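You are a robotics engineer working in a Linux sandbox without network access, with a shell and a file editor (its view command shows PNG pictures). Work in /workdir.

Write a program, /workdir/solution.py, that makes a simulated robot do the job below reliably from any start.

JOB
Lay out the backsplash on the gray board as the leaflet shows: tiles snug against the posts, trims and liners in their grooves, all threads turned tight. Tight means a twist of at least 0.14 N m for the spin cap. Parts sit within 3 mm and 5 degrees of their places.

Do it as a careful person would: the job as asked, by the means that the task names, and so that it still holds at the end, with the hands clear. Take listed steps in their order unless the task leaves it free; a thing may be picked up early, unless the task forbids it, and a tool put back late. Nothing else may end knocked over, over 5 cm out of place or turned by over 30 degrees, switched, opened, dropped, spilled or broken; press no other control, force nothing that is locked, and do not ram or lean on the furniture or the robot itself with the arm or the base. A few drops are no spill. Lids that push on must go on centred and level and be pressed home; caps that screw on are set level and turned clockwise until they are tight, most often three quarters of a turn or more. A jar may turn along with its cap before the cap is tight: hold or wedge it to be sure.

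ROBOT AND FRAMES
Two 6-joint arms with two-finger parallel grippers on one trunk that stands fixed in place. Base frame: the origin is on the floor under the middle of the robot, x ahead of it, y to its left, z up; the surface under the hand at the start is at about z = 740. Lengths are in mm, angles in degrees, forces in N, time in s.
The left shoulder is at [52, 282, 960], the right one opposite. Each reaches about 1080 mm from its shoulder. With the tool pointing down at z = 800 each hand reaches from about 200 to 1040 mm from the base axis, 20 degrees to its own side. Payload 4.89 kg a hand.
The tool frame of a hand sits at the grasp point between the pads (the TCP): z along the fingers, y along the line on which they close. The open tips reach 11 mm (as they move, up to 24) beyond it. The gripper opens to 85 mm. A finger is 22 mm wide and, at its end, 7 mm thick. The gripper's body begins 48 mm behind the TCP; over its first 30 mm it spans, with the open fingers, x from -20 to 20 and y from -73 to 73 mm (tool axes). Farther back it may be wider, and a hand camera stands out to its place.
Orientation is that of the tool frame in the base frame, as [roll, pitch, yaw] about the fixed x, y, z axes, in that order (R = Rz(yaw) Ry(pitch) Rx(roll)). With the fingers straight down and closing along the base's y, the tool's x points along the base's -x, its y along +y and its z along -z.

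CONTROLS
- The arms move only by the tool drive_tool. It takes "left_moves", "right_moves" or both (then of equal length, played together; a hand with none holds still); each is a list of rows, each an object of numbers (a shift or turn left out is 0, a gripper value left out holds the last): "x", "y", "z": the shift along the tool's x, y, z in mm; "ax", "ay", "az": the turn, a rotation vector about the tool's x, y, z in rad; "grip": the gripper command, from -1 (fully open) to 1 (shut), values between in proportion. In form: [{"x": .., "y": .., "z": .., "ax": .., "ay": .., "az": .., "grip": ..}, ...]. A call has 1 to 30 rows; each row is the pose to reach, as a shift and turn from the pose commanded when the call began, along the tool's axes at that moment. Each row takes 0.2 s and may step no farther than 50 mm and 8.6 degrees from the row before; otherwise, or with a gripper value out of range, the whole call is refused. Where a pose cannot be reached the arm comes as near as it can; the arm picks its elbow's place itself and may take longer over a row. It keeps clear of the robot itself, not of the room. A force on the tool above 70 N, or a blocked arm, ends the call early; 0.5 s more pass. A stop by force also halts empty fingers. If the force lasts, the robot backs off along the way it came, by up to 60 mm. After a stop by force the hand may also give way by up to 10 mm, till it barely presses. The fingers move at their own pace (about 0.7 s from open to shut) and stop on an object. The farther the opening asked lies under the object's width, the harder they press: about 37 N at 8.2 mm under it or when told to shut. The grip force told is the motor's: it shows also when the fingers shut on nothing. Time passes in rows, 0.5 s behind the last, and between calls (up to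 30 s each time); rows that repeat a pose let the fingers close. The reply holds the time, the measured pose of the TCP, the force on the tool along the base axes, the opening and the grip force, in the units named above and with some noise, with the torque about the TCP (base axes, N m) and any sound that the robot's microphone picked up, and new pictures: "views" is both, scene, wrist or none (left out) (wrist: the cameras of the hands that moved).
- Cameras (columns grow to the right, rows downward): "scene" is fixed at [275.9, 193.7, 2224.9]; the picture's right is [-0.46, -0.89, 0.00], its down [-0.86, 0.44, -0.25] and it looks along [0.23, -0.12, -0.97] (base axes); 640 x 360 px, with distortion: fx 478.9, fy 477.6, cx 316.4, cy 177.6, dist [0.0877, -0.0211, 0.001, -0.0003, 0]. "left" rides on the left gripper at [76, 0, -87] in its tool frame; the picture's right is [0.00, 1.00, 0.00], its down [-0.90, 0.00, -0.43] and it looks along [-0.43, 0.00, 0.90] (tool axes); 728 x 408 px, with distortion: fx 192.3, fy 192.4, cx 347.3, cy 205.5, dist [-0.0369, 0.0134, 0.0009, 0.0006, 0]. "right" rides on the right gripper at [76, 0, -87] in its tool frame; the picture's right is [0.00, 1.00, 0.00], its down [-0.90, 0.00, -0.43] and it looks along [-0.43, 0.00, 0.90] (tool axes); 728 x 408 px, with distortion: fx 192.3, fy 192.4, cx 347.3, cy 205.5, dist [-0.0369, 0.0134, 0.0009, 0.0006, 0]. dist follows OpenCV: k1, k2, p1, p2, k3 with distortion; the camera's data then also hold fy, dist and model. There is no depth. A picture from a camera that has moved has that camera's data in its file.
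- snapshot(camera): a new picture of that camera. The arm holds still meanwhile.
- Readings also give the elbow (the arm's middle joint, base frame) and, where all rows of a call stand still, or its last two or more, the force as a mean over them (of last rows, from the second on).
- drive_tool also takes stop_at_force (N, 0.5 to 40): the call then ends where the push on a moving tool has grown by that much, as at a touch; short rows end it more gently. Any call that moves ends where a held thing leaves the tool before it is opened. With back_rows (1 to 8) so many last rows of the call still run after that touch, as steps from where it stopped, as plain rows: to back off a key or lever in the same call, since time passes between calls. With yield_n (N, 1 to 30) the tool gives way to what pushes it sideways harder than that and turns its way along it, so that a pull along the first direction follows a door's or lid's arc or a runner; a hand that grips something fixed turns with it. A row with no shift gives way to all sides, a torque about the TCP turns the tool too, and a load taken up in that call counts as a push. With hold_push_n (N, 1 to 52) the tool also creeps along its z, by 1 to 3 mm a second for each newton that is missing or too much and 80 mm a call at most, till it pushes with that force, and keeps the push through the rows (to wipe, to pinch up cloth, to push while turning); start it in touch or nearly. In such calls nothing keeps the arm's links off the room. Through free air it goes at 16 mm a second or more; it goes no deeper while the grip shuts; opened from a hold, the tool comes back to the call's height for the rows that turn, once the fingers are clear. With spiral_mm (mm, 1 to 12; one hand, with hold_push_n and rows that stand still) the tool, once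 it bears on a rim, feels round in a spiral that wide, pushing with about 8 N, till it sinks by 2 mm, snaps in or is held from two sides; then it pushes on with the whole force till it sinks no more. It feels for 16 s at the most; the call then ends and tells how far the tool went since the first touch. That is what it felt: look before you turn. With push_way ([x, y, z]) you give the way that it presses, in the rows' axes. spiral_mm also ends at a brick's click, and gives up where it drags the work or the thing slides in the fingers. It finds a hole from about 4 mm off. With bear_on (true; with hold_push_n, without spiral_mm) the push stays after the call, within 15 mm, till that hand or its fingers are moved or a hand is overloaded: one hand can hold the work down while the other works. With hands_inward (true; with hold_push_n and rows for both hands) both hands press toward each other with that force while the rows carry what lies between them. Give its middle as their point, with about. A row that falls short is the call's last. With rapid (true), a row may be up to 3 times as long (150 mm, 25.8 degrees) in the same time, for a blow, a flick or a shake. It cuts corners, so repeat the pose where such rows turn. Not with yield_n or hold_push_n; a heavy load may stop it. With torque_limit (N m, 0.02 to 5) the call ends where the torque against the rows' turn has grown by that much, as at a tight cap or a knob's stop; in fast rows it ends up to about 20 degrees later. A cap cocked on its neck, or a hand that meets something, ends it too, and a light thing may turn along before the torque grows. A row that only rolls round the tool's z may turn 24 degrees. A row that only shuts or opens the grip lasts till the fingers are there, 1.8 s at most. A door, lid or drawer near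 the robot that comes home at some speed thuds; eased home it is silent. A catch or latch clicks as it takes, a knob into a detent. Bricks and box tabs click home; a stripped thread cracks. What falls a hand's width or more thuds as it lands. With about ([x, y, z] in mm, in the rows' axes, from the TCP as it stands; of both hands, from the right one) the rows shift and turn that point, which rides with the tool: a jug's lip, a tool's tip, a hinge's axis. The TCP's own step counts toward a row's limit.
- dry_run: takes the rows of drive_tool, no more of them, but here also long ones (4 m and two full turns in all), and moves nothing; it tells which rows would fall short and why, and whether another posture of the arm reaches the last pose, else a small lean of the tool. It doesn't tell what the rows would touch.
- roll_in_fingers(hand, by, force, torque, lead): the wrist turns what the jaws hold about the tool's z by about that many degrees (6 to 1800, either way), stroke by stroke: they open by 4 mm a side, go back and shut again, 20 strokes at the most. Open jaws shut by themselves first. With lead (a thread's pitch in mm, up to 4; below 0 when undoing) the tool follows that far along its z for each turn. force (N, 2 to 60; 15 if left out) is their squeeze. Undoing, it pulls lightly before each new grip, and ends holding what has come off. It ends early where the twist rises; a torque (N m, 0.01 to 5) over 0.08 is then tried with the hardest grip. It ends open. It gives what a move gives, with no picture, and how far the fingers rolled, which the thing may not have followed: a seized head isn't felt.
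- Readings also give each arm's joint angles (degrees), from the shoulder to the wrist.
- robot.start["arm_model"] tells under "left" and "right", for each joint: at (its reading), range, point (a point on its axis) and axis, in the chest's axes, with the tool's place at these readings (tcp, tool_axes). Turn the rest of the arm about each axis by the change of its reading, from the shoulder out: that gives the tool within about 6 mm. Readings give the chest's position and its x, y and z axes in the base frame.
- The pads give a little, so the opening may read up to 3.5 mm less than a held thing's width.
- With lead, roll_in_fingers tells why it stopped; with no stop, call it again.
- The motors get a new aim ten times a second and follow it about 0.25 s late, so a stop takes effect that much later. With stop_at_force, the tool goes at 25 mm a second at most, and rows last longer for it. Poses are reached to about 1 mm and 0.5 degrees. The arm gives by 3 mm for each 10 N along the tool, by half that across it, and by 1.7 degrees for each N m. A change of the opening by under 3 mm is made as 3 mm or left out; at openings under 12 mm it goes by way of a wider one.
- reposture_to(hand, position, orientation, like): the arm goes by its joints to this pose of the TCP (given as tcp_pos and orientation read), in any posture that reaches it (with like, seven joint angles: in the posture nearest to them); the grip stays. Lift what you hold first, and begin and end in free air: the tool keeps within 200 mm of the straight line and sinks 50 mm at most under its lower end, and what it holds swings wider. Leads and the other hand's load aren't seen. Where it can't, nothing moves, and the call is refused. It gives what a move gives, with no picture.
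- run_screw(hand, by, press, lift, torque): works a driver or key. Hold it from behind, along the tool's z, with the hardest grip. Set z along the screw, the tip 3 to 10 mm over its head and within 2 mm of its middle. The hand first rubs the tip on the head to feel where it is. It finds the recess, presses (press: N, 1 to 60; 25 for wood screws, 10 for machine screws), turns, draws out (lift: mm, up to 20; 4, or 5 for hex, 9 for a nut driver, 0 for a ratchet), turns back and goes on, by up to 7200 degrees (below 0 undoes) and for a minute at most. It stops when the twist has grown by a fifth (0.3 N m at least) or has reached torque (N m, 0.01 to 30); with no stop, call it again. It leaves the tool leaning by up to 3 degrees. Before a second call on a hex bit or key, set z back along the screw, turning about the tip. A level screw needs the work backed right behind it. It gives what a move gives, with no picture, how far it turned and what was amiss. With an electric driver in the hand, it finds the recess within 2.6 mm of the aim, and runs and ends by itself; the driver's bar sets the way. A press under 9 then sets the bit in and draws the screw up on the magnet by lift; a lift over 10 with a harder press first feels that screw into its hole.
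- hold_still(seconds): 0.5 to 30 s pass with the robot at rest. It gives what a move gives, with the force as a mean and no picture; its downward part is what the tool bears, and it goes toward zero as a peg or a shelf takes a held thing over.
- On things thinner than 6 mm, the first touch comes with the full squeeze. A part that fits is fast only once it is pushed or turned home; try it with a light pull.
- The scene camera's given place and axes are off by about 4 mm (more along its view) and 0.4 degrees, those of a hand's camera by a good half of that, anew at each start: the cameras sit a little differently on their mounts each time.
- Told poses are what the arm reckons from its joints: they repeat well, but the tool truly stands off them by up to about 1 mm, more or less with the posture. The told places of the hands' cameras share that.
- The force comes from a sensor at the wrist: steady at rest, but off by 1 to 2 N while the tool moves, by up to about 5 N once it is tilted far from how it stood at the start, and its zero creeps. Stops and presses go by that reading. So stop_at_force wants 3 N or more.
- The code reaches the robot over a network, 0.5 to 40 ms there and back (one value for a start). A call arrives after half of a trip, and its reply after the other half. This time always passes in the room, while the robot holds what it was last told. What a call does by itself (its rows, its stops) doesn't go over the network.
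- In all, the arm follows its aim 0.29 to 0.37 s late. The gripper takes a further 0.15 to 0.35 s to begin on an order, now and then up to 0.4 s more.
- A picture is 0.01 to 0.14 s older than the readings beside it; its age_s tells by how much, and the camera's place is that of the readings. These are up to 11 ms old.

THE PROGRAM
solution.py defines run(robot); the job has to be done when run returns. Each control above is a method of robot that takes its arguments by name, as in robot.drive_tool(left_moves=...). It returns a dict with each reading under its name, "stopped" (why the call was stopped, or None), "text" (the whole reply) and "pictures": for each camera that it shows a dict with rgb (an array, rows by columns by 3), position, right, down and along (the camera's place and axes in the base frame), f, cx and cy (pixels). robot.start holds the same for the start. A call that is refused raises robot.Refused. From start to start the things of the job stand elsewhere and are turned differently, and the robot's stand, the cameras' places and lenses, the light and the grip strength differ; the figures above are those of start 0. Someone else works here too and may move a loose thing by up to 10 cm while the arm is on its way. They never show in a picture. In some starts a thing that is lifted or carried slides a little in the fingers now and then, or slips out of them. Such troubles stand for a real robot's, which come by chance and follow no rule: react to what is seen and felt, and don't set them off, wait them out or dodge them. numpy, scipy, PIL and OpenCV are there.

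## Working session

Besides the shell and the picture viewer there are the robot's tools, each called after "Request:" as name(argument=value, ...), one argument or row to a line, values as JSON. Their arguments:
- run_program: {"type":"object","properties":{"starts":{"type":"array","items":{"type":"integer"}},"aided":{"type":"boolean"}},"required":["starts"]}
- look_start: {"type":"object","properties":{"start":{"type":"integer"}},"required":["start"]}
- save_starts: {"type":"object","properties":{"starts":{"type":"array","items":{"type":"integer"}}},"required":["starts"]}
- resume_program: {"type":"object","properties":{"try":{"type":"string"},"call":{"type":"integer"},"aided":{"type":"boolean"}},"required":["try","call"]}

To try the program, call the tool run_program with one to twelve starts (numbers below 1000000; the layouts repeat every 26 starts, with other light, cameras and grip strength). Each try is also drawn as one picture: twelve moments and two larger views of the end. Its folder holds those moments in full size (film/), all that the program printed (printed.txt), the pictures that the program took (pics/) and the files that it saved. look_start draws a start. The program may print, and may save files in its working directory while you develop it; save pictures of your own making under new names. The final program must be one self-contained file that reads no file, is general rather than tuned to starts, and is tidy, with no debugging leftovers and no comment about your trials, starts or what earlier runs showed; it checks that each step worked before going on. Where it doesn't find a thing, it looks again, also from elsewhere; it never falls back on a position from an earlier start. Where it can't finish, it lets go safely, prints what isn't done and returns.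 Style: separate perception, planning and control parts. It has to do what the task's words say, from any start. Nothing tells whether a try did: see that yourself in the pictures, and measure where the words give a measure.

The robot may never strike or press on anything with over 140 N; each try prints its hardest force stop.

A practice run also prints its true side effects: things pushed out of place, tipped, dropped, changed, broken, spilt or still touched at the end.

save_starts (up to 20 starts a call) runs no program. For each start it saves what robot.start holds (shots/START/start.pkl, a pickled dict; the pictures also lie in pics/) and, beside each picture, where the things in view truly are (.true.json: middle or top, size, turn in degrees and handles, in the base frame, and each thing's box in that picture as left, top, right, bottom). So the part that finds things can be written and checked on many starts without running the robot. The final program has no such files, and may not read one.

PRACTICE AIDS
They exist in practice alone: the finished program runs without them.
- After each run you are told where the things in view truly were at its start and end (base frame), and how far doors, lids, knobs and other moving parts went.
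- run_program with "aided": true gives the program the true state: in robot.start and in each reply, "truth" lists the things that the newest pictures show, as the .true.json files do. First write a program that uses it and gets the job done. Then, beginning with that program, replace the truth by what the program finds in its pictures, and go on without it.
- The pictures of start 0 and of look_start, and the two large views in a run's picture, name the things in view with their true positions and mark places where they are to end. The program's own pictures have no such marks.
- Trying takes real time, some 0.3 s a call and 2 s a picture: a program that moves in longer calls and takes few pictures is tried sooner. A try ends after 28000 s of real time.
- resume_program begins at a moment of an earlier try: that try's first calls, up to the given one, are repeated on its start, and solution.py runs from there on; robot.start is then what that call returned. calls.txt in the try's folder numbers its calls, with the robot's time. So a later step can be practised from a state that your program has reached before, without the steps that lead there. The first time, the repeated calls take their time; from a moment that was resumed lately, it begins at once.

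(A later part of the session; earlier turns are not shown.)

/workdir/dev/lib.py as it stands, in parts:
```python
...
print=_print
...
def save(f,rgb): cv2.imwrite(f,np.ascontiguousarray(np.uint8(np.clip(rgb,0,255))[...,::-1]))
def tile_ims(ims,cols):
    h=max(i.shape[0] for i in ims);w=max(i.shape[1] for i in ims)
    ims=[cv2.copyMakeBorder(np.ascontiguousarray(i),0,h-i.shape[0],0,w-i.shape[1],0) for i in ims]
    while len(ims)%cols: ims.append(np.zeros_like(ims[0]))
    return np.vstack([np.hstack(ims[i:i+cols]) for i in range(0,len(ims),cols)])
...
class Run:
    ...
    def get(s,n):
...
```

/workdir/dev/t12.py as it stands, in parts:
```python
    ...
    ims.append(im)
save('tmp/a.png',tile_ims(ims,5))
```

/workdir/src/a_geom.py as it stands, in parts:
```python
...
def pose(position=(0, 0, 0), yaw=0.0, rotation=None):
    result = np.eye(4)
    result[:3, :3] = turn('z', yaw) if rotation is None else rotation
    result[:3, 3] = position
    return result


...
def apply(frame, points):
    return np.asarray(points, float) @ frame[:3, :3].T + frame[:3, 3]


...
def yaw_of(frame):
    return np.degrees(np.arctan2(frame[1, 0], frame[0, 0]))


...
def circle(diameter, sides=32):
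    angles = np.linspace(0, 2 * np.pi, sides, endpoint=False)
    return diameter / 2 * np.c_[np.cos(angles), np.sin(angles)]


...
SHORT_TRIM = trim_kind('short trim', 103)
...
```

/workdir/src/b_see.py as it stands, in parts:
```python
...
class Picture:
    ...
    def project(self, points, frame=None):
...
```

Request:
run_program(
  starts=[29,35,36,37,38,39,40,41,42,43,44,45],
  aided=true,
)

```text
start 29: the program ran to its end; ended at 1361 s after 890 calls; force stops 0; side effects: none; picture: runs/020_start29/film.png
truly, at the start (base frame, mm): leveling post middle [586.0, 511.0, 758.0], turned 156.0 degrees; leveling post middle [775.0, 455.0, 758.0], turned -108.0 degrees; leveling post middle [694.0, 482.0, 758.0], turned 166.0 degrees; teal glazed tile middle [616.0, 359.0, 746.0], turned -67.0 degrees; white glazed tile middle [675.0, -314.0, 746.0], turned -75.0 degrees; white glazed tile middle [385.0, 305.0, 746.0], turned 123.0 degrees; yellow glazed tile middle [543.0, -241.0, 746.0], turned -164.0 degrees; white glazed tile middle [783.0, 344.0, 746.0], turned 97.0 degrees; yellow glazed tile middle [413.0, -338.0, 746.0], turned -39.0 degrees; teal glazed tile middle [702.0, 368.0, 746.0], turned -90.0 degrees; teal glazed tile middle [771.0, -272.0, 746.0], turned -96.0 degrees; brass edge trim middle [771.0, 32.0, 752.0], turned -94.0 degrees; pencil liner middle [849.0, 160.0, 752.0], turned -96.0 degrees; short end trim middle [897.0, 386.0, 752.0], turned -41.0 degrees; pencil liner middle [841.0, -63.0, 752.0], turned -86.0 degrees; short end trim middle [880.0, -315.0, 752.0], turned -71.0 degrees
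truly, at the end (base frame, mm): teal glazed tile middle [603.0, 194.0, 758.0], turned -90.0 degrees; white glazed tile middle [603.0, -11.0, 758.0], turned 91.0 degrees; white glazed tile middle [603.0, 91.0, 758.0], turned 90.0 degrees; yellow glazed tile middle [604.0, -115.0, 758.0], turned -89.0 degrees; white glazed tile middle [656.0, 194.0, 758.0], turned 91.0 degrees; yellow glazed tile middle [657.0, 91.0, 758.0], turned 90.0 degrees; teal glazed tile middle [657.0, -115.0, 758.0], turned 89.0 degrees; teal glazed tile middle [657.0, -11.0, 758.0], turned -90.0 degrees; brass edge trim middle [571.0, 39.0, 761.0], turned -90.0 degrees; pencil liner middle [691.0, 144.0, 761.0], turned -90.0 degrees; short end trim middle [630.0, 253.0, 761.0], turned 0.0 degrees; pencil liner middle [691.0, -63.0, 761.0], turned -90.0 degrees; short end trim middle [630.0, -173.0, 761.0], turned 0.0 degrees; spin cap middle [630.0, -63.0, 778.0], turned 180.0 degrees; spin cap middle [630.0, 40.0, 778.0], turned 0.0 degrees; spin cap middle [630.0, 143.0, 778.0], turned -180.0 degrees
[279] front tile 4 (yellow): the yellow tile slipped out of the fingers
[742] long trim: the long trim slipped out of the fingers
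[890] Done.

start 35: the program ran to its end; ended at 1445 s after 930 calls; force stops 0; side effects: none; picture: runs/020_start35/film.png
truly, at the start (base frame, mm): leveling post middle [662.0, 460.0, 758.0], turned -106.0 degrees; leveling post middle [801.0, 462.0, 758.0], turned 17.0 degrees; leveling post middle [903.0, 450.0, 758.0], turned -24.0 degrees; teal glazed tile middle [731.0, 377.0, 746.0], turned -85.0 degrees; white glazed tile middle [809.0, -259.0, 746.0], turned -101.0 degrees; white glazed tile middle [530.0, 302.0, 746.0], turned 123.0 degrees; yellow glazed tile middle [715.0, -322.0, 746.0], turned -106.0 degrees; white glazed tile middle [915.0, 348.0, 746.0], turned 89.0 degrees; yellow glazed tile middle [577.0, -298.0, 746.0], turned 152.0 degrees; teal glazed tile middle [828.0, 369.0, 746.0], turned -75.0 degrees; teal glazed tile middle [917.0, -282.0, 746.0], turned 90.0 degrees; brass edge trim middle [864.0, 26.0, 752.0], turned -94.0 degrees; pencil liner middle [935.0, 160.0, 752.0], turned -90.0 degrees; short end trim middle [1016.0, 416.0, 752.0], turned -136.0 degrees; pencil liner middle [911.0, -103.0, 752.0], turned -87.0 degrees; short end trim middle [1068.0, -354.0, 752.0], turned -17.0 degrees
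truly, at the end (base frame, mm): leveling post middle [730.0, -63.0, 767.0], turned 0.0 degrees; teal glazed tile middle [704.0, 195.0, 758.0], turned 89.0 degrees; white glazed tile middle [704.0, -11.0, 758.0], turned -90.0 degrees; white glazed tile middle [703.0, 92.0, 758.0], turned 91.0 degrees; yellow glazed tile middle [703.0, -114.0, 758.0], turned -89.0 degrees; white glazed tile middle [758.0, 194.0, 758.0], turned -90.0 degrees; yellow glazed tile middle [757.0, 92.0, 758.0], turned -90.0 degrees; teal glazed tile middle [757.0, -114.0, 758.0], turned -91.0 degrees; teal glazed tile middle [757.0, -11.0, 758.0], turned -90.0 degrees; brass edge trim middle [670.0, 39.0, 761.0], turned -90.0 degrees; pencil liner middle [792.0, 144.0, 761.0], turned -90.0 degrees; short end trim middle [730.0, 253.0, 761.0], turned 180.0 degrees; pencil liner middle [792.0, -62.0, 761.0], turned -90.0 degrees; short end trim middle [730.0, -173.0, 761.0], turned 0.0 degrees; spin cap middle [730.0, 143.0, 778.0], turned -2.0 degrees; spin cap middle [730.0, 40.0, 778.0], turned 176.0 degrees
[205] front tile 2 (white): the white tile slipped out of the fingers
[930] Done.

start 36: the program ran to its end; ended at 1429 s after 898 calls; force stops 0; side effects: none; picture: runs/020_start36/film.png
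truly, at the start (base frame, mm): leveling post middle [624.0, 493.0, 758.0], turned -138.0 degrees; leveling post middle [701.0, 546.0, 758.0], turned 44.0 degrees; leveling post middle [818.0, 478.0, 758.0], turned 31.0 degrees; teal glazed tile middle [679.0, 377.0, 746.0], turned -95.0 degrees; white glazed tile middle [762.0, -286.0, 746.0], turned -84.0 degrees; white glazed tile middle [533.0, 295.0, 746.0], turned -133.0 degrees; yellow glazed tile middle [660.0, -245.0, 746.0], turned 8.0 degrees; white glazed tile middle [825.0, 345.0, 746.0], turned -90.0 degrees; yellow glazed tile middle [425.0, -230.0, 746.0], turned 82.0 degrees; teal glazed tile middle [752.0, 340.0, 746.0], turned -89.0 degrees; teal glazed tile middle [849.0, -317.0, 746.0], turned -80.0 degrees; brass edge trim middle [849.0, 51.0, 752.0], turned -91.0 degrees; pencil liner middle [915.0, 142.0, 752.0], turned -94.0 degrees; short end trim middle [897.0, 360.0, 752.0], turned -89.0 degrees; pencil liner middle [897.0, -99.0, 752.0], turned -84.0 degrees; short end trim middle [1026.0, -245.0, 752.0], turned -125.0 degrees
truly, at the end (base frame, mm): leveling post middle [680.0, -63.0, 767.0], turned -1.0 degrees; teal glazed tile middle [707.0, -114.0, 758.0], turned 90.0 degrees; white glazed tile middle [654.0, -11.0, 758.0], turned 91.0 degrees; white glazed tile middle [653.0, 91.0, 758.0], turned 91.0 degrees; yellow glazed tile middle [654.0, -114.0, 758.0], turned 91.0 degrees; white glazed tile middle [706.0, 194.0, 758.0], turned 91.0 degrees; yellow glazed tile middle [707.0, 91.0, 758.0], turned 90.0 degrees; teal glazed tile middle [653.0, 194.0, 758.0], turned 90.0 degrees; teal glazed tile middle [707.0, -12.0, 758.0], turned 90.0 degrees; brass edge trim middle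 [621.0, 39.0, 761.0], turned -90.0 degrees; pencil liner middle [742.0, 143.0, 761.0], turned -90.0 degrees; short end trim middle [681.0, 254.0, 761.0], turned 180.0 degrees; pencil liner middle [741.0, -63.0, 761.0], turned -90.0 degrees; short end trim middle [680.0, -173.0, 761.0], turned -180.0 degrees; spin cap middle [680.0, -63.0, 778.0], turned -180.0 degrees; spin cap middle [680.0, 143.0, 778.0], turned 0.0 degrees
[898] Done.

start 37: the program ran to its end; ended at 1485 s after 916 calls; force stops 0; side effects: none; picture: runs/020_start37/film.png
truly, at the start (base frame, mm): leveling post middle [678.0, 504.0, 758.0], turned 171.0 degrees; leveling post middle [834.0, 488.0, 758.0], turned -92.0 degrees; leveling post middle [905.0, 476.0, 758.0], turned -76.0 degrees; teal glazed tile middle [726.0, 377.0, 746.0], turned -76.0 degrees; white glazed tile middle [793.0, -246.0, 746.0], turned -93.0 degrees; white glazed tile middle [543.0, 337.0, 746.0], turned 114.0 degrees; yellow glazed tile middle [713.0, -253.0, 746.0], turned -90.0 degrees; white glazed tile middle [879.0, 338.0, 746.0], turned -84.0 degrees; yellow glazed tile middle [569.0, -229.0, 746.0], turned 164.0 degrees; teal glazed tile middle [804.0, 360.0, 746.0], turned -90.0 degrees; teal glazed tile middle [883.0, -341.0, 746.0], turned 179.0 degrees; brass edge trim middle [898.0, 57.0, 752.0], turned -92.0 degrees; pencil liner middle [943.0, 170.0, 752.0], turned -86.0 degrees; short end trim middle [997.0, 326.0, 752.0], turned -21.0 degrees; pencil liner middle [846.0, 46.0, 752.0], turned -91.0 degrees; short end trim middle [917.0, -244.0, 752.0], turned -20.0 degrees
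truly, at the end (base frame, mm): leveling post middle [730.0, 40.0, 767.0], turned 180.0 degrees; leveling post middle [730.0, 143.0, 767.0], turned -90.0 degrees; teal glazed tile middle [703.0, 194.0, 758.0], turned -91.0 degrees; white glazed tile middle [703.0, -11.0, 758.0], turned -90.0 degrees; white glazed tile middle [703.0, 91.0, 758.0], turned 91.0 degrees; yellow glazed tile middle [703.0, -114.0, 758.0], turned -89.0 degrees; white glazed tile middle [757.0, 194.0, 758.0], turned -90.0 degrees; yellow glazed tile middle [757.0, 91.0, 758.0], turned -90.0 degrees; teal glazed tile middle [757.0, -114.0, 758.0], turned 90.0 degrees; teal glazed tile middle [757.0, -11.0, 758.0], turned -90.0 degrees; brass edge trim middle [671.0, 40.0, 761.0], turned -90.0 degrees; pencil liner middle [792.0, -64.0, 761.0], turned -90.0 degrees; short end trim middle [730.0, 253.0, 761.0], turned 0.0 degrees; pencil liner middle [791.0, 143.0, 761.0], turned -90.0 degrees; short end trim middle [730.0, -173.0, 761.0], turned 0.0 degrees; spin cap middle [730.0, 143.0, 778.0], turned 1.0 degrees
[916] Done.

start 38: the program ran to its end; ended at 1429 s after 876 calls; force stops 0; side effects: none; picture: runs/020_start38/film.png
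truly, at the start (base frame, mm): leveling post middle [592.0, 413.0, 758.0], turned -167.0 degrees; leveling post middle [755.0, 374.0, 758.0], turned 127.0 degrees; leveling post middle [779.0, 506.0, 758.0], turned 52.0 degrees; teal glazed tile middle [668.0, 256.0, 746.0], turned -105.0 degrees; white glazed tile middle [731.0, -360.0, 746.0], turned 94.0 degrees; white glazed tile middle [556.0, 233.0, 746.0], turned 137.0 degrees; yellow glazed tile middle [638.0, -350.0, 746.0], turned 62.0 degrees; white glazed tile middle [831.0, 249.0, 746.0], turned -91.0 degrees; yellow glazed tile middle [405.0, -323.0, 746.0], turned 164.0 degrees; teal glazed tile middle [757.0, 231.0, 746.0], turned -82.0 degrees; teal glazed tile middle [867.0, -354.0, 746.0], turned -107.0 degrees; brass edge trim middle [805.0, -74.0, 752.0], turned -87.0 degrees; pencil liner middle [888.0, 120.0, 752.0], turned -91.0 degrees; short end trim middle [991.0, 341.0, 752.0], turned 162.0 degrees; pencil liner middle [903.0, -111.0, 752.0], turned -89.0 degrees; short end trim middle [883.0, -515.0, 752.0], turned 171.0 degrees
truly, at the end (base frame, mm): teal glazed tile middle [653.0, 95.0, 758.0], turned 90.0 degrees; white glazed tile middle [653.0, -111.0, 758.0], turned -90.0 degrees; white glazed tile middle [653.0, -8.0, 758.0], turned 90.0 degrees; yellow glazed tile middle [653.0, -214.0, 758.0], turned 91.0 degrees; white glazed tile middle [707.0, 95.0, 758.0], turned -89.0 degrees; yellow glazed tile middle [707.0, -8.0, 758.0], turned -90.0 degrees; teal glazed tile middle [707.0, -214.0, 758.0], turned -90.0 degrees; teal glazed tile middle [707.0, -111.0, 758.0], turned -90.0 degrees; brass edge trim middle [621.0, -60.0, 761.0], turned -90.0 degrees; pencil liner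 middle [742.0, 42.0, 761.0], turned -90.0 degrees; short end trim middle [681.0, -273.0, 761.0], turned 180.0 degrees; pencil liner middle [742.0, -163.0, 761.0], turned -90.0 degrees; short end trim middle [680.0, 153.0, 761.0], turned 180.0 degrees; spin cap middle [680.0, -162.0, 778.0], turned -1.0 degrees; spin cap middle [680.0, 43.0, 778.0], turned -2.0 degrees; spin cap middle [680.0, -60.0, 778.0], turned 177.0 degrees
[876] Done.

start 39: the program ran to its end; ended at 1456 s after 951 calls; force stops 0; side effects: none; picture: runs/020_start39/film.png
truly, at the start (base frame, mm): leveling post middle [553.0, 525.0, 758.0], turned -161.0 degrees; leveling post middle [587.0, 420.0, 758.0], turned 97.0 degrees; leveling post middle [764.0, 576.0, 758.0], turned -157.0 degrees; teal glazed tile middle [652.0, 421.0, 746.0], turned -91.0 degrees; white glazed tile middle [679.0, -356.0, 746.0], turned -88.0 degrees; white glazed tile middle [451.0, 442.0, 746.0], turned -73.0 degrees; yellow glazed tile middle [708.0, -197.0, 746.0], turned -84.0 degrees; white glazed tile middle [853.0, 411.0, 746.0], turned -94.0 degrees; yellow glazed tile middle [463.0, -120.0, 746.0], turned -118.0 degrees; teal glazed tile middle [738.0, 433.0, 746.0], turned -102.0 degrees; teal glazed tile middle [820.0, -270.0, 746.0], turned -101.0 degrees; brass edge trim middle [837.0, 71.0, 752.0], turned -92.0 degrees; pencil liner middle [895.0, 240.0, 752.0], turned -102.0 degrees; short end trim middle [1016.0, 402.0, 752.0], turned -164.0 degrees; pencil liner middle [888.0, -45.0, 752.0], turned -95.0 degrees; short end trim middle [994.0, -261.0, 752.0], turned -141.0 degrees
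truly, at the end (base frame, mm): leveling post middle [681.0, 90.0, 768.0], turned 180.0 degrees; leveling post middle [680.0, 193.0, 767.0], turned 89.0 degrees; teal glazed tile middle [654.0, 245.0, 758.0], turned 89.0 degrees; white glazed tile middle [654.0, 39.0, 758.0], turned 89.0 degrees; white glazed tile middle [708.0, 244.0, 758.0], turned 90.0 degrees; yellow glazed tile middle [653.0, -64.0, 758.0], turned -90.0 degrees; white glazed tile middle [653.0, 142.0, 758.0], turned 91.0 degrees; yellow glazed tile middle [707.0, 142.0, 758.0], turned -90.0 degrees; teal glazed tile middle [707.0, -64.0, 758.0], turned 90.0 degrees; teal glazed tile middle [707.0, 39.0, 758.0], turned -90.0 degrees; brass edge trim middle [620.0, 89.0, 761.0], turned -90.0 degrees; pencil liner middle [742.0, 192.0, 761.0], turned 90.0 degrees; short end trim middle [680.0, 303.0, 761.0], turned -180.0 degrees; pencil liner middle [742.0, -13.0, 761.0], turned -90.0 degrees; short end trim middle [679.0, -123.0, 761.0], turned 180.0 degrees; spin cap middle [680.0, 193.0, 778.0], turned 178.0 degrees
[398] back tile 3 (teal): the teal tile slipped out of the fingers
[951] Done.

start 40: the program ran to its end; ended at 1391 s after 867 calls; force stops 0; side effects: none; picture: runs/020_start40/film.png
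truly, at the start (base frame, mm): leveling post middle [567.0, 348.0, 758.0], turned -172.0 degrees; leveling post middle [778.0, 353.0, 758.0], turned 127.0 degrees; leveling post middle [882.0, 391.0, 758.0], turned -47.0 degrees; teal glazed tile middle [674.0, 244.0, 746.0], turned -99.0 degrees; white glazed tile middle [740.0, -377.0, 746.0], turned -87.0 degrees; white glazed tile middle [529.0, 110.0, 746.0], turned -85.0 degrees; yellow glazed tile middle [638.0, -343.0, 746.0], turned 37.0 degrees; white glazed tile middle [875.0, 233.0, 746.0], turned -85.0 degrees; yellow glazed tile middle [489.0, -329.0, 746.0], turned -102.0 degrees; teal glazed tile middle [776.0, 260.0, 746.0], turned -82.0 degrees; teal glazed tile middle [852.0, -379.0, 746.0], turned -113.0 degrees; brass edge trim middle [822.0, -86.0, 752.0], turned -85.0 degrees; pencil liner middle [937.0, -13.0, 752.0], turned -86.0 degrees; short end trim middle [1053.0, 263.0, 752.0], turned -53.0 degrees; pencil liner middle [888.0, -159.0, 752.0], turned -95.0 degrees; short end trim middle [934.0, -454.0, 752.0], turned 88.0 degrees
truly, at the end (base frame, mm): teal glazed tile middle [653.0, 95.0, 758.0], turned 90.0 degrees; white glazed tile middle [653.0, -111.0, 758.0], turned 90.0 degrees; white glazed tile middle [653.0, -8.0, 758.0], turned -90.0 degrees; yellow glazed tile middle [653.0, -215.0, 758.0], turned 90.0 degrees; white glazed tile middle [707.0, 95.0, 758.0], turned -89.0 degrees; yellow glazed tile middle [707.0, -8.0, 758.0], turned -90.0 degrees; teal glazed tile middle [706.0, -215.0, 758.0], turned -90.0 degrees; teal glazed tile middle [707.0, -112.0, 758.0], turned -90.0 degrees; brass edge trim middle [620.0, -59.0, 761.0], turned -90.0 degrees; pencil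 liner middle [742.0, -163.0, 761.0], turned -90.0 degrees; short end trim middle [680.0, -273.0, 761.0], turned 0.0 degrees; pencil liner middle [741.0, 44.0, 761.0], turned -90.0 degrees; short end trim middle [680.0, 153.0, 761.0], turned 180.0 degrees; spin cap middle [680.0, -60.0, 778.0], turned 179.0 degrees; spin cap middle [680.0, -163.0, 778.0], turned -2.0 degrees; spin cap middle [680.0, 43.0, 778.0], turned -1.0 degrees
[867] Done.

start 41: the program ran to its end; ended at 1646 s after 1012 calls; force stops 0; side effects: none; picture: runs/020_start41/film.png
truly, at the start (base frame, mm): leveling post middle [647.0, 358.0, 758.0], turned -3.0 degrees; leveling post middle [728.0, 375.0, 758.0], turned -157.0 degrees; leveling post middle [909.0, 391.0, 758.0], turned 102.0 degrees; teal glazed tile middle [710.0, 253.0, 746.0], turned -103.0 degrees; white glazed tile middle [804.0, -373.0, 746.0], turned 102.0 degrees; white glazed tile middle [544.0, 234.0, 746.0], turned -127.0 degrees; yellow glazed tile middle [653.0, -347.0, 746.0], turned -88.0 degrees; white glazed tile middle [876.0, 267.0, 746.0], turned -85.0 degrees; yellow glazed tile middle [523.0, -474.0, 746.0], turned -112.0 degrees; teal glazed tile middle [802.0, 243.0, 746.0], turned -88.0 degrees; teal glazed tile middle [924.0, -416.0, 746.0], turned -94.0 degrees; brass edge trim middle [879.0, -103.0, 752.0], turned -88.0 degrees; pencil liner middle [957.0, 27.0, 752.0], turned -103.0 degrees; short end trim middle [993.0, 275.0, 752.0], turned 16.0 degrees; pencil liner middle [938.0, -192.0, 752.0], turned 95.0 degrees; short end trim middle [1030.0, -335.0, 752.0], turned -180.0 degrees
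truly, at the end (base frame, mm): leveling post middle [730.0, 43.0, 767.0], turned 0.0 degrees; leveling post middle [730.0, -60.0, 767.0], turned 179.0 degrees; teal glazed tile middle [703.0, 94.0, 758.0], turned 90.0 degrees; white glazed tile middle [703.0, -111.0, 758.0], turned -90.0 degrees; white glazed tile middle [703.0, -9.0, 758.0], turned 90.0 degrees; yellow glazed tile middle [703.0, -215.0, 758.0], turned 90.0 degrees; white glazed tile middle [757.0, 94.0, 758.0], turned -89.0 degrees; yellow glazed tile middle [757.0, -9.0, 758.0], turned 90.0 degrees; teal glazed tile middle [756.0, -215.0, 758.0], turned -91.0 degrees; teal glazed tile middle [757.0, -111.0, 758.0], turned 90.0 degrees; brass edge trim middle [670.0, -61.0, 761.0], turned -90.0 degrees; pencil liner middle [792.0, -164.0, 761.0], turned -90.0 degrees; short end trim middle [731.0, 153.0, 761.0], turned 0.0 degrees; pencil liner middle [792.0, 42.0, 761.0], turned 90.0 degrees; short end trim middle [730.0, -273.0, 761.0], turned 180.0 degrees; spin cap middle [730.0, -60.0, 778.0], turned 2.0 degrees
[194] front tile 1 (teal): the teal tile slipped out of the fingers
[218] front tile 1 (teal): the teal tile slipped out of the fingers
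[1012] Done.

start 42: the program ran to its end; ended at 1393 s after 866 calls; force stops 0; side effects: none; picture: runs/020_start42/film.png
truly, at the start (base frame, mm): leveling post middle [642.0, 399.0, 758.0], turned -12.0 degrees; leveling post middle [743.0, 510.0, 758.0], turned -57.0 degrees; leveling post middle [832.0, 446.0, 758.0], turned 103.0 degrees; teal glazed tile middle [653.0, 282.0, 746.0], turned -85.0 degrees; white glazed tile middle [757.0, -379.0, 746.0], turned -90.0 degrees; white glazed tile middle [457.0, 258.0, 746.0], turned -79.0 degrees; yellow glazed tile middle [636.0, -376.0, 746.0], turned -128.0 degrees; white glazed tile middle [837.0, 315.0, 746.0], turned -90.0 degrees; yellow glazed tile middle [461.0, -205.0, 746.0], turned -99.0 degrees; teal glazed tile middle [745.0, 292.0, 746.0], turned -68.0 degrees; teal glazed tile middle [842.0, -368.0, 746.0], turned -84.0 degrees; brass edge trim middle [837.0, 27.0, 752.0], turned -93.0 degrees; pencil liner middle [906.0, 165.0, 752.0], turned -85.0 degrees; short end trim middle [977.0, 404.0, 752.0], turned 44.0 degrees; pencil liner middle [904.0, -125.0, 752.0], turned -88.0 degrees; short end trim middle [1023.0, -333.0, 752.0], turned -109.0 degrees
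truly, at the end (base frame, mm): teal glazed tile middle [654.0, 144.0, 758.0], turned -90.0 degrees; white glazed tile middle [654.0, -61.0, 758.0], turned 90.0 degrees; white glazed tile middle [653.0, 41.0, 758.0], turned -90.0 degrees; yellow glazed tile middle [707.0, 41.0, 758.0], turned -90.0 degrees; white glazed tile middle [707.0, 145.0, 758.0], turned 90.0 degrees; yellow glazed tile middle [653.0, -164.0, 758.0], turned -89.0 degrees; teal glazed tile middle [708.0, -164.0, 758.0], turned -90.0 degrees; teal glazed tile middle [707.0, -61.0, 758.0], turned 90.0 degrees; brass edge trim middle [620.0, -10.0, 761.0], turned -90.0 degrees; pencil liner middle [741.0, 93.0, 761.0], turned -90.0 degrees; short end trim middle [681.0, 204.0, 761.0], turned 0.0 degrees; pencil liner middle [742.0, -113.0, 761.0], turned -90.0 degrees; short end trim middle [680.0, -223.0, 761.0], turned -180.0 degrees; spin cap middle [680.0, -113.0, 778.0], turned -180.0 degrees; spin cap middle [680.0, 93.0, 778.0], turned 179.0 degrees; spin cap middle [680.0, -10.0, 778.0], turned -1.0 degrees
[866] Done.

start 43: the program ran to its end; ended at 1985 s after 1229 calls; force stops 0; side effects: none; picture: runs/020_start43/film.png
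truly, at the start (base frame, mm): leveling post middle [660.0, 411.0, 758.0], turned -72.0 degrees; leveling post middle [733.0, 467.0, 758.0], turned -35.0 degrees; leveling post middle [875.0, 401.0, 758.0], turned -157.0 degrees; teal glazed tile middle [666.0, 299.0, 746.0], turned 88.0 degrees; white glazed tile middle [754.0, -371.0, 746.0], turned -91.0 degrees; white glazed tile middle [528.0, 254.0, 746.0], turned 29.0 degrees; yellow glazed tile middle [668.0, -327.0, 746.0], turned -102.0 degrees; white glazed tile middle [826.0, 286.0, 746.0], turned -98.0 degrees; yellow glazed tile middle [535.0, -206.0, 746.0], turned -86.0 degrees; teal glazed tile middle [747.0, 277.0, 746.0], turned -87.0 degrees; teal glazed tile middle [855.0, -304.0, 746.0], turned 8.0 degrees; brass edge trim middle [845.0, -30.0, 752.0], turned -93.0 degrees; pencil liner middle [922.0, 53.0, 752.0], turned 89.0 degrees; short end trim middle [910.0, 314.0, 752.0], turned -126.0 degrees; pencil liner middle [885.0, -130.0, 752.0], turned -90.0 degrees; short end trim middle [1073.0, -326.0, 752.0], turned 15.0 degrees
truly, at the end (base frame, mm): teal glazed tile middle [654.0, 145.0, 758.0], turned -90.0 degrees; white glazed tile middle [654.0, -61.0, 758.0], turned 90.0 degrees; white glazed tile middle [653.0, 42.0, 758.0], turned -90.0 degrees; yellow glazed tile middle [707.0, 42.0, 758.0], turned -90.0 degrees; white glazed tile middle [707.0, 145.0, 758.0], turned 90.0 degrees; yellow glazed tile middle [653.0, -164.0, 758.0], turned -90.0 degrees; teal glazed tile middle [704.0, -165.0, 758.0], turned -92.0 degrees; teal glazed tile middle [707.0, -61.0, 758.0], turned 90.0 degrees; brass edge trim middle [621.0, -68.0, 763.0], turned -90.0 degrees; pencil liner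 middle [742.0, -113.0, 761.0], turned 90.0 degrees; short end trim middle [679.0, 203.0, 761.0], turned -180.0 degrees; pencil liner middle [742.0, 93.0, 761.0], turned -90.0 degrees; short end trim middle [1073.0, -326.0, 752.0], turned 15.0 degrees; spin cap middle [680.0, -113.0, 778.0], turned 0.0 degrees; spin cap middle [680.0, 93.0, 778.0], turned 178.0 degrees; spin cap middle [680.0, -10.0, 778.0], turned 180.0 degrees
[286] front tile 4 (yellow): the fingers met something beside the yellow tile
[366] back tile 2 (yellow): the yellow tile slipped out of the fingers
[717] right short trim: the short trim is not where it was
[767] right short trim: the short trim is not where it was
[811] right short trim: the fingers missed the short trim
[824] right short trim: the fingers missed the short trim
[837] right short trim: the fingers missed the short trim
[852] right short trim: something is in the way of the short trim
[877] right short trim: no free way for the right hand
[1152] right short trim: the short trim is not where it was
[1176] right short trim: the short trim is not where it was
[1200] right short trim: the short trim is not where it was
[1224] right short trim: the short trim is not where it was
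[1226] Giving up: the right short trim could not be fitted
[1229] Not done: right short trim

start 44: the program ran to its end; ended at 1380 s after 900 calls; force stops 0; side effects: none; picture: runs/020_start44/film.png
truly, at the start (base frame, mm): leveling post middle [659.0, 589.0, 758.0], turned 31.0 degrees; leveling post middle [746.0, 606.0, 758.0], turned -167.0 degrees; leveling post middle [855.0, 593.0, 758.0], turned -58.0 degrees; teal glazed tile middle [627.0, 386.0, 746.0], turned -104.0 degrees; white glazed tile middle [740.0, -199.0, 746.0], turned -91.0 degrees; white glazed tile middle [565.0, 552.0, 746.0], turned 129.0 degrees; yellow glazed tile middle [668.0, -226.0, 746.0], turned -90.0 degrees; white glazed tile middle [838.0, 407.0, 746.0], turned -86.0 degrees; yellow glazed tile middle [442.0, -114.0, 746.0], turned -19.0 degrees; teal glazed tile middle [725.0, 451.0, 746.0], turned -117.0 degrees; teal glazed tile middle [857.0, -226.0, 746.0], turned -111.0 degrees; brass edge trim middle [830.0, 57.0, 752.0], turned -90.0 degrees; pencil liner middle [886.0, 224.0, 752.0], turned -82.0 degrees; short end trim middle [996.0, 493.0, 752.0], turned -73.0 degrees; pencil liner middle [880.0, -40.0, 752.0], turned -92.0 degrees; short end trim middle [1002.0, -226.0, 752.0], turned 103.0 degrees
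truly, at the end (base frame, mm): leveling post middle [680.0, -13.0, 767.0], turned -91.0 degrees; teal glazed tile middle [653.0, 244.0, 758.0], turned 90.0 degrees; white glazed tile middle [653.0, 39.0, 758.0], turned -90.0 degrees; white glazed tile middle [707.0, 244.0, 758.0], turned 91.0 degrees; yellow glazed tile middle [653.0, -65.0, 758.0], turned -89.0 degrees; white glazed tile middle [653.0, 141.0, 758.0], turned 90.0 degrees; yellow glazed tile middle [707.0, 141.0, 758.0], turned 90.0 degrees; teal glazed tile middle [706.0, -65.0, 758.0], turned 89.0 degrees; teal glazed tile middle [707.0, 38.0, 758.0], turned -90.0 degrees; brass edge trim middle [621.0, 89.0, 761.0], turned -90.0 degrees; pencil liner middle [742.0, 193.0, 761.0], turned -90.0 degrees; short end trim middle [681.0, 303.0, 761.0], turned 0.0 degrees; pencil liner middle [742.0, -13.0, 761.0], turned -90.0 degrees; short end trim middle [680.0, -124.0, 761.0], turned -180.0 degrees; spin cap middle [680.0, 90.0, 778.0], turned -179.0 degrees; spin cap middle [680.0, -13.0, 778.0], turned 179.0 degrees
[900] Done.

start 45: the program ran to its end; ended at 2006 s after 1198 calls; force stops 0; side effects: none; picture: runs/020_start45/film.png
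truly, at the start (base frame, mm): leveling post middle [724.0, 483.0, 758.0], turned 78.0 degrees; leveling post middle [932.0, 521.0, 758.0], turned 171.0 degrees; leveling post middle [858.0, 450.0, 758.0], turned 80.0 degrees; teal glazed tile middle [674.0, 374.0, 746.0], turned -92.0 degrees; white glazed tile middle [752.0, -301.0, 746.0], turned -80.0 degrees; white glazed tile middle [493.0, 295.0, 746.0], turned -104.0 degrees; yellow glazed tile middle [675.0, -284.0, 746.0], turned -86.0 degrees; white glazed tile middle [854.0, 361.0, 746.0], turned -89.0 degrees; yellow glazed tile middle [571.0, -257.0, 746.0], turned -3.0 degrees; teal glazed tile middle [752.0, 361.0, 746.0], turned -90.0 degrees; teal glazed tile middle [845.0, -251.0, 746.0], turned -65.0 degrees; brass edge trim middle [827.0, 89.0, 752.0], turned 83.0 degrees; pencil liner middle [899.0, 179.0, 752.0], turned -83.0 degrees; short end trim middle [917.0, 362.0, 752.0], turned -95.0 degrees; pencil liner middle [895.0, -63.0, 752.0], turned -96.0 degrees; short end trim middle [1072.0, -241.0, 752.0], turned 26.0 degrees
truly, at the end (base frame, mm): leveling post middle [680.0, 142.0, 767.0], turned 90.0 degrees; teal glazed tile middle [653.0, 194.0, 758.0], turned 90.0 degrees; white glazed tile middle [653.0, -11.0, 758.0], turned 90.0 degrees; white glazed tile middle [653.0, 91.0, 758.0], turned 90.0 degrees; yellow glazed tile middle [707.0, 91.0, 758.0], turned 90.0 degrees; white glazed tile middle [707.0, 194.0, 758.0], turned 90.0 degrees; yellow glazed tile middle [653.0, -114.0, 758.0], turned 91.0 degrees; teal glazed tile middle [707.0, -114.0, 758.0], turned 90.0 degrees; teal glazed tile middle [707.0, -11.0, 758.0], turned 90.0 degrees; brass edge trim middle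 [871.0, 85.0, 746.0], turned 85.0 degrees; pencil liner middle [909.0, 179.0, 752.0], turned -89.0 degrees; short end trim middle [680.0, 254.0, 761.0], turned 180.0 degrees; pencil liner middle [895.0, -63.0, 752.0], turned -96.0 degrees; short end trim middle [680.0, -174.0, 761.0], turned 0.0 degrees; spin cap middle [680.0, 142.0, 778.0], turned 0.0 degrees; spin cap middle [680.0, -62.0, 778.0], turned 180.0 degrees
[668] right short trim: the short trim slipped out of the fingers
[751] long trim: the long trim slipped out of the fingers
[771] long trim: the fingers missed the long trim
[783] long trim: the fingers met something beside the long trim
[795] long trim: the fingers met something beside the long trim
[807] long trim: the fingers met something beside the long trim
[821] long trim: the fingers missed the long trim
[844] long trim: the long trim does not stay in sight
[867] long trim: the long trim does not stay in sight
[890] long trim: the long trim does not stay in sight
[913] long trim: the long trim does not stay in sight
[926] long trim: the fingers missed the long trim
[949] long trim: the long trim does not stay in sight
[972] long trim: the long trim does not stay in sight
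[985] long trim: the fingers missed the long trim
[1014] long trim: the fingers missed the long trim
[1037] long trim: the long trim does not stay in sight
[1060] long trim: the long trim does not stay in sight
[1075] long trim: the fingers missed the long trim
[1101] long trim: the fingers met something beside the long trim
[1124] long trim: the long trim does not stay in sight
[1147] long trim: the long trim does not stay in sight
[1169] long trim: the fingers met something beside the long trim
[1192] long trim: the long trim does not stay in sight
[1195] Giving up: the long trim could not be fitted
[1198] Not done: long trim, left liner, right liner
```

```bash
cd /workdir; awk -F'[][ ]' '$2>=690 && $2<=900' runs/020_start43/log.txt | grep -v -E "align|fit_held" | cut -c1-200
```

```text
[695 1179] lowered [-1.19 -0.11 -2.2   0.14 -0.1   0.01] [-0.6  0.2  0.5] [-0.03 -0.02  0.04]
[698 1184] rubbed 1.7 [ 1.    0.29  0.21  0.04 -0.1  -0.09] [0.2 0.3 0. ] [-0.01  0.03  0.03]
[702 1189] inspect 0.91 [-1.   -0.26 -0.32 -0.03  0.34 -0.  ] T[-0.4  0.2  0.3] y0.1 t0
[702 1189] == right short trim
[715 1205] == right short trim
[717 1213] review short trim [1057.   -324.74] 0.09 0.21
[717 1213]    then [1061.23 -326.44] 0.09
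[717 1213] !! right short trim: the short trim is not where it was
[719 1215] == right short trim
[725 1224] traced short trim (array([ 848.47, -197.63,  739.78]), 1, np.float64(0.47)) T[ 224.5 -127.6    0. ] y-71.9 t0
[725 1224] == right short trim
[727 1239] review short trim [ 848.52 -198.44] 0.0 0.0
[727 1239]    then [ 848.52 -198.44] 0.0
[730 1244] confirm 0.99 [ 0.   -1.32  0.06]
[730 1244] take long trim right [844.52 -30.49 740.  ] 87 gap 34 height 4.0 lean 0 T[0.5 0.5 0. ] y-0.2 t0
[733 1249] gripped 12.0 [ 0.35 -0.26  0.01  0.1   0.   -0.28] [-1.3  0.3  1.6]
[741 1259] lowered [ 0.29  0.32  0.1  -0.1   0.   -0.22] [-3.1 -0.1  6.5] [-0.09 -0.09 -0.03]
[744 1263] == right short trim
[751 1274] traced short trim None T[ 224.5 -127.6    0. ] y-71.9 t0
[765 1296] == right short trim
[767 1305] review short trim [1058.02 -323.91] 0.06 0.17
[767 1305]    then [1061.78 -326.87] 0.06
[767 1305] !! right short trim: the short trim is not where it was
[769 1307] == right short trim
[775 1316] traced short trim (array([ 844.22, -196.74,  739.79]), 0, np.float64(0.48)) T[ 228.7 -128.6    0. ] y-72.4 t0
[775 1316] == right short trim
[777 1332] review short trim [ 844.29 -197.37] 0.0 0.0
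[777 1332]    then [ 844.29 -197.37] 0.0
[780 1337] confirm 1.0 [ 0.   -1.46  0.02]
[780 1337] take long trim right [838.84 -29.41 740.  ] 88 gap 34 height 4.0 lean 0 T[1.2 0.4 0. ] y-0.6 t0
[783 1342] gripped 12.0 [ 0.18 -0.38  0.11  0.   -0.4  -0.16] [-0.7  0.6  1.2]
[791 1352] lowered [ 0.4   0.22  0.   -0.2   0.4   0.16] [-1.9  0.6  4. ] [-0.25 -0.14 -0.03]
[794 1356] == right short trim
[801 1367] traced short trim (array([ 832.58, -153.56,  756.76]), 1, np.float64(0.56)) T[ 240.6 -172.2  -16.6] y-72.3 t0
[801 1367] == right short trim
[806 1374] confirm 0.87 [ 1.1  -0.13 -0.16]
[806 1374] take short trim right [ 834.71 -150.75  756.47] 87 gap 34 height 4.0 lean 1 T[ 238.5 -175.3  -16.5] y-72.4 t0
[809 1379] gripped 0.0 [ 0.71  0.83  2.42 -0.12  0.05  0.02] [-0.8  0.3  5.2]
[811 1382] !! right short trim: the fingers missed the short trim
[814 1386] == right short trim
[819 1390] confirm 0.88 [ 1.41 -0.76 -0.27]
[819 1390] take short trim right [ 836.81 -147.84  756.37] 88 gap 34 height 4.0 lean 1 T[ 236.4 -178.2  -16.4] y-72.6 t0
[822 1395] gripped 0.0 [ 0.38  0.09  2.64 -0.02  0.06  0.25] [-2.4  0.   6.9]
[824 1398] !! right short trim: the fingers missed the short trim
[827 1401] == right short trim
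[832 1406] confirm 0.88 [ 0.54 -0.48  0.04]
[832 1406] take short trim right [ 838.77 -145.92  756.27] 88 gap 34 height 4.0 lean 1 T[ 234.5 -180.1  -16.3] y-72.7 t0
[835 1411] gripped 0.0 [ 0.26 -0.01  2.95 -0.02  0.04 -0.4 ] [-1.9  0.3  6.8]
[837 1414] !! right short trim: the fingers missed the short trim
[840 1417] == right short trim
[845 1422] confirm 0.86 [ 0.7  -0.35  0.05]
[845 1422] take short trim right [ 839.48 -142.92  756.13] 87 gap 34 height 4.0 lean 1 T[ 233.7 -183.1  -16.1] y-72.4 t0
[848 1427] gripped 12.0 [ 0.02 -0.58 -0.1   0.08 -0.16 -0.11] [-1.5  0.7  0.9]
[852 1434] lowered [  0.22   0.02 -16.08   0.1   -0.1    0.22] [-1.   0.3  1.8] [-0.04 -0.14 -0.02]
[852 1434] !! right short trim: something is in the way of the short trim
[858 1441] lowered [ -0.39   0.28 -15.71   0.1   -0.3   -0.1 ] [-0.8  0.4  0.4] [-0.03 -0.41  0.  ]
[859 1442] == right short trim
[861 1444] review short trim [ 680.79 -300.17] 0.1 0.27
[861 1444]    then [ 644.8  -299.34] 0.85
[864 1448] confirm 0.11 [-0.18  0.8  -0.8 ]
[866 1450] review short trim [ 682.75 -301.23] 0.05 0.17
[866 1450]    then [ 638.33 -299.4 ] 0.87
[869 1453] confirm 0.04 [-3.45  1.33 -0.54]
[871 1455] review short trim [ 683.16 -300.08] 0.02 0.1
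[871 1455]    then [ 647.16 -299.35] 0.81
[874 1458] confirm 0.02 [ 0.01  0.8  -0.93]
[876 1460] review short trim [ 661.94 -303.29] 0.01 0.05
[876 1460]    then [ 641.23 -300.2 ] 0.88
[877 1462] !! right short trim: no free way for the right hand
[887 1478] lowered [0.4  0.38 2.99 0.3  0.2  0.3 ] [-0.8  0.6  1.4] [-0.05 -0.08  0.  ]
[892 1483] == right short trim
[897 1488] confirm 0.87 [ 1.74 -0.09 -0.01]
[897 1488] take short trim right [ 661.57 -299.51  740.  ] 0 gap 34 height 4.0 lean 0 T[411.4 -26.5   0. ] y15.2 t0
[900 1493] gripped 12.0 [ 0.1  -0.55  0.31  0.1  -0.3   0.12] [-0.3  0.3  1.2]
```

```bash
cd /workdir; awk -F'[][ ]' '$2>=735 && $2<=850' runs/020_start45/log.txt | grep -v -E "align|fit_held" | cut -c1-200
```

```text
[737 1254] lowered [-0.32  0.35  0.16  0.04  0.1  -0.1 ] [0.  0.4 0.5] [-0.04 -0.04  0.  ]
[741 1258] inspect 0.99 [-0.02 -0.64 -0.08  0.03  0.15 -0.06] T[0.6 0.1 0.1] y0.1 t0
[741 1258] == long trim
[747 1272] confirm 1.0 [-0.   -1.4   0.01]
[747 1272] take long trim left [825.79  88.23 740.  ] 83 gap 34 height 4.0 lean 0 T[1.2 0.8 0. ] y0.2 t0
[750 1277] gripped 12.1 [ 0.    0.16  0.13  0.1  -0.2  -0.13] [-0.3 -0.3  1.5]
[751 1278] STOP stopped in row 3 (left hand): the held thing left the tool; the commanded pose is now the measured one
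[751 1278] !! long trim: the long trim slipped out of the fingers
[754 1281] == long trim
[760 1289] traced long trim (array([845.17,  83.39, 730.7 ]), 3, np.float64(0.47)) T[-2.8  3.8  3.5] y-0.2 t90
[760 1289] == long trim
[765 1302] confirm 0.53 [-0.01 -1.23 -0.23]
[765 1302] take long trim left [846.46  86.22 729.96] 83 gap 34 height 14.0 lean 3 T[-4.   1.   4.1] y0.1 t90
[769 1308] gripped 24.5 [-0.5   0.24 -0.21 -0.32  0.21 -0.07] [-1.1  0.1  0.7]
[771 1311] !! long trim: the fingers missed the long trim
[774 1314] == long trim
[779 1323] confirm 0.5 [-0.01 -1.46 -0.43]
[779 1323] take long trim left [851.55  85.12 729.27] 83 gap 34 height 14.0 lean 3 T[-4.1  2.1  4.7] y-0.3 t90
[783 1328] !! long trim: the fingers met something beside the long trim
[786 1332] == long trim
[791 1340] confirm 0.58 [-0.01 -1.14 -0.36]
[791 1340] take long trim left [852.5   84.35 728.81] 84 gap 34 height 14.0 lean 3 T[-4.   2.9  5.2] y-0.6 t90
[795 1346] !! long trim: the fingers met something beside the long trim
[798 1349] == long trim
[803 1358] confirm 0.53 [-0.   -0.67 -0.41]
[803 1358] take long trim left [853.02  84.23 728.52] 84 gap 34 height 14.0 lean 3 T[-4.6  3.   5.5] y0.2 t90
[807 1364] !! long trim: the fingers met something beside the long trim
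[810 1367] == long trim
[815 1376] confirm 0.54 [-0.01 -0.68 -0.44]
[815 1376] take long trim left [853.52  84.22 728.34] 84 gap 34 height 14.0 lean 3 T[-4.1  3.   5.7] y0.1 t90
[819 1382] gripped 24.5 [-0.34  0.59 -0.4  -0.03  0.02 -0.02] [-0.7 -0.3  1.4]
[821 1384] !! long trim: the fingers missed the long trim
[824 1388] == long trim
[826 1391] review long trim [853.52  84.22] 0.21 1.0
[826 1391]    then [854.18  87.15] 0.43
[829 1397] confirm 0.16 [ 0.06 -2.58  1.35]
[834 1406] confirm 0.19 [ 0.04 -3.09  0.47]
[839 1414] confirm 0.15 [ 0.07 -2.41  1.62]
[844 1423] confirm 0.15 [ 0.06 -1.84  1.86]
[844 1423] !! long trim: the long trim does not stay in sight
[847 1426] == long trim
```

```bash
cd /workdir; awk -F'[][ ]' '$2>=700 && $2<=726' runs/020_start43/log.txt | cut -c1-200; cd dev; cat > t21.py <<'E'
from t17 import *
import os; os.chdir('/workdir')
r=Run('020_start43')
ns=[n for n in r.looks if 702<=n<=726]; print(ns)
ims=[]
for n in ns:
    p,sc=r.get(n); im=np.uint8(p.rgb).copy()
    for q in sc.parts:
        if not q.placed:
            for px in p.project(apply(q.pose,q.kind.solid.points[::3])): cv2.circle(im,tuple(np.int32(px).tolist()),0,(0,255,0) if not q.lost else (255,0,255),-1)
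    im=np.ascontiguousarray(im[::-1,::-1]); cv2.putText(im,f'{n} {p.caller[0]}',(5,20),0,0.6,(255,255,0),2); ims.append(im)
    print(n,p.caller,p.eye,[(q.kind.name,q.pose[:3,3].round(),round(yaw_of(q.pose)),q.lost) for q in sc.parts if q.kind is SHORT_TRIM and not q.placed])
save('tmp/a.png',tile_ims(ims,2))
E
python3 t21.py
```

```text
[702 1189] align [-0.36  0.01 -0.03] 0.98 207
[702 1189] inspect 0.91 [-1.   -0.26 -0.32 -0.03  0.34 -0.  ] T[-0.4  0.2  0.3] y0.1 t0
[702 1189] == right short trim
[715 1205] == right short trim
[717 1213] review short trim [1057.   -324.74] 0.09 0.21
[717 1213]    then [1061.23 -326.44] 0.09
[717 1213] !! right short trim: the short trim is not where it was
[719 1215] == right short trim
[725 1224] traced short trim (array([ 848.47, -197.63,  739.78]), 1, np.float64(0.47)) T[ 224.5 -127.6    0. ] y-71.9 t0
[725 1224] == right short trim
[702, 704, 706, 708, 711, 713, 715, 717, 721, 723, 725]
702 ['look_at', 'look_over'] [604.33 203.94 910.76] [('short trim', array([679., 203., 749.]), 0, False)]
704 ['survey', 'search'] [ 465.03  330.24 1077.17] []
706 ['survey', 'search'] [ 665.03  329.64 1077.26] []
708 ['survey', 'search'] [ 785.    329.74 1054.7 ] []
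711 ['survey', 'search'] [ 465.1  -333.53 1077.12] []
713 ['survey', 'search'] [ 664.7  -333.31 1076.02] []
715 ['survey', 'search'] [ 784.49 -333.98 1055.11] []
717 ['look_at', 'look_over'] [ 908.06 -353.59  933.82] [('short trim', array([1057., -325.,  736.]), 15, False)]
721 ['look_at', 'trace'] [ 948.04 -263.75  970.53] [('short trim', array([1057., -325.,  736.]), 15, True)]
723 ['look_at', 'trace'] [ 904.72 -336.99  952.93] [('short trim', array([1057., -325.,  736.]), 15, True)]
725 ['look_at', 'trace'] [ 954.26 -405.17  968.01] [('short trim', array([1057., -325.,  736.]), 15, True)]
```

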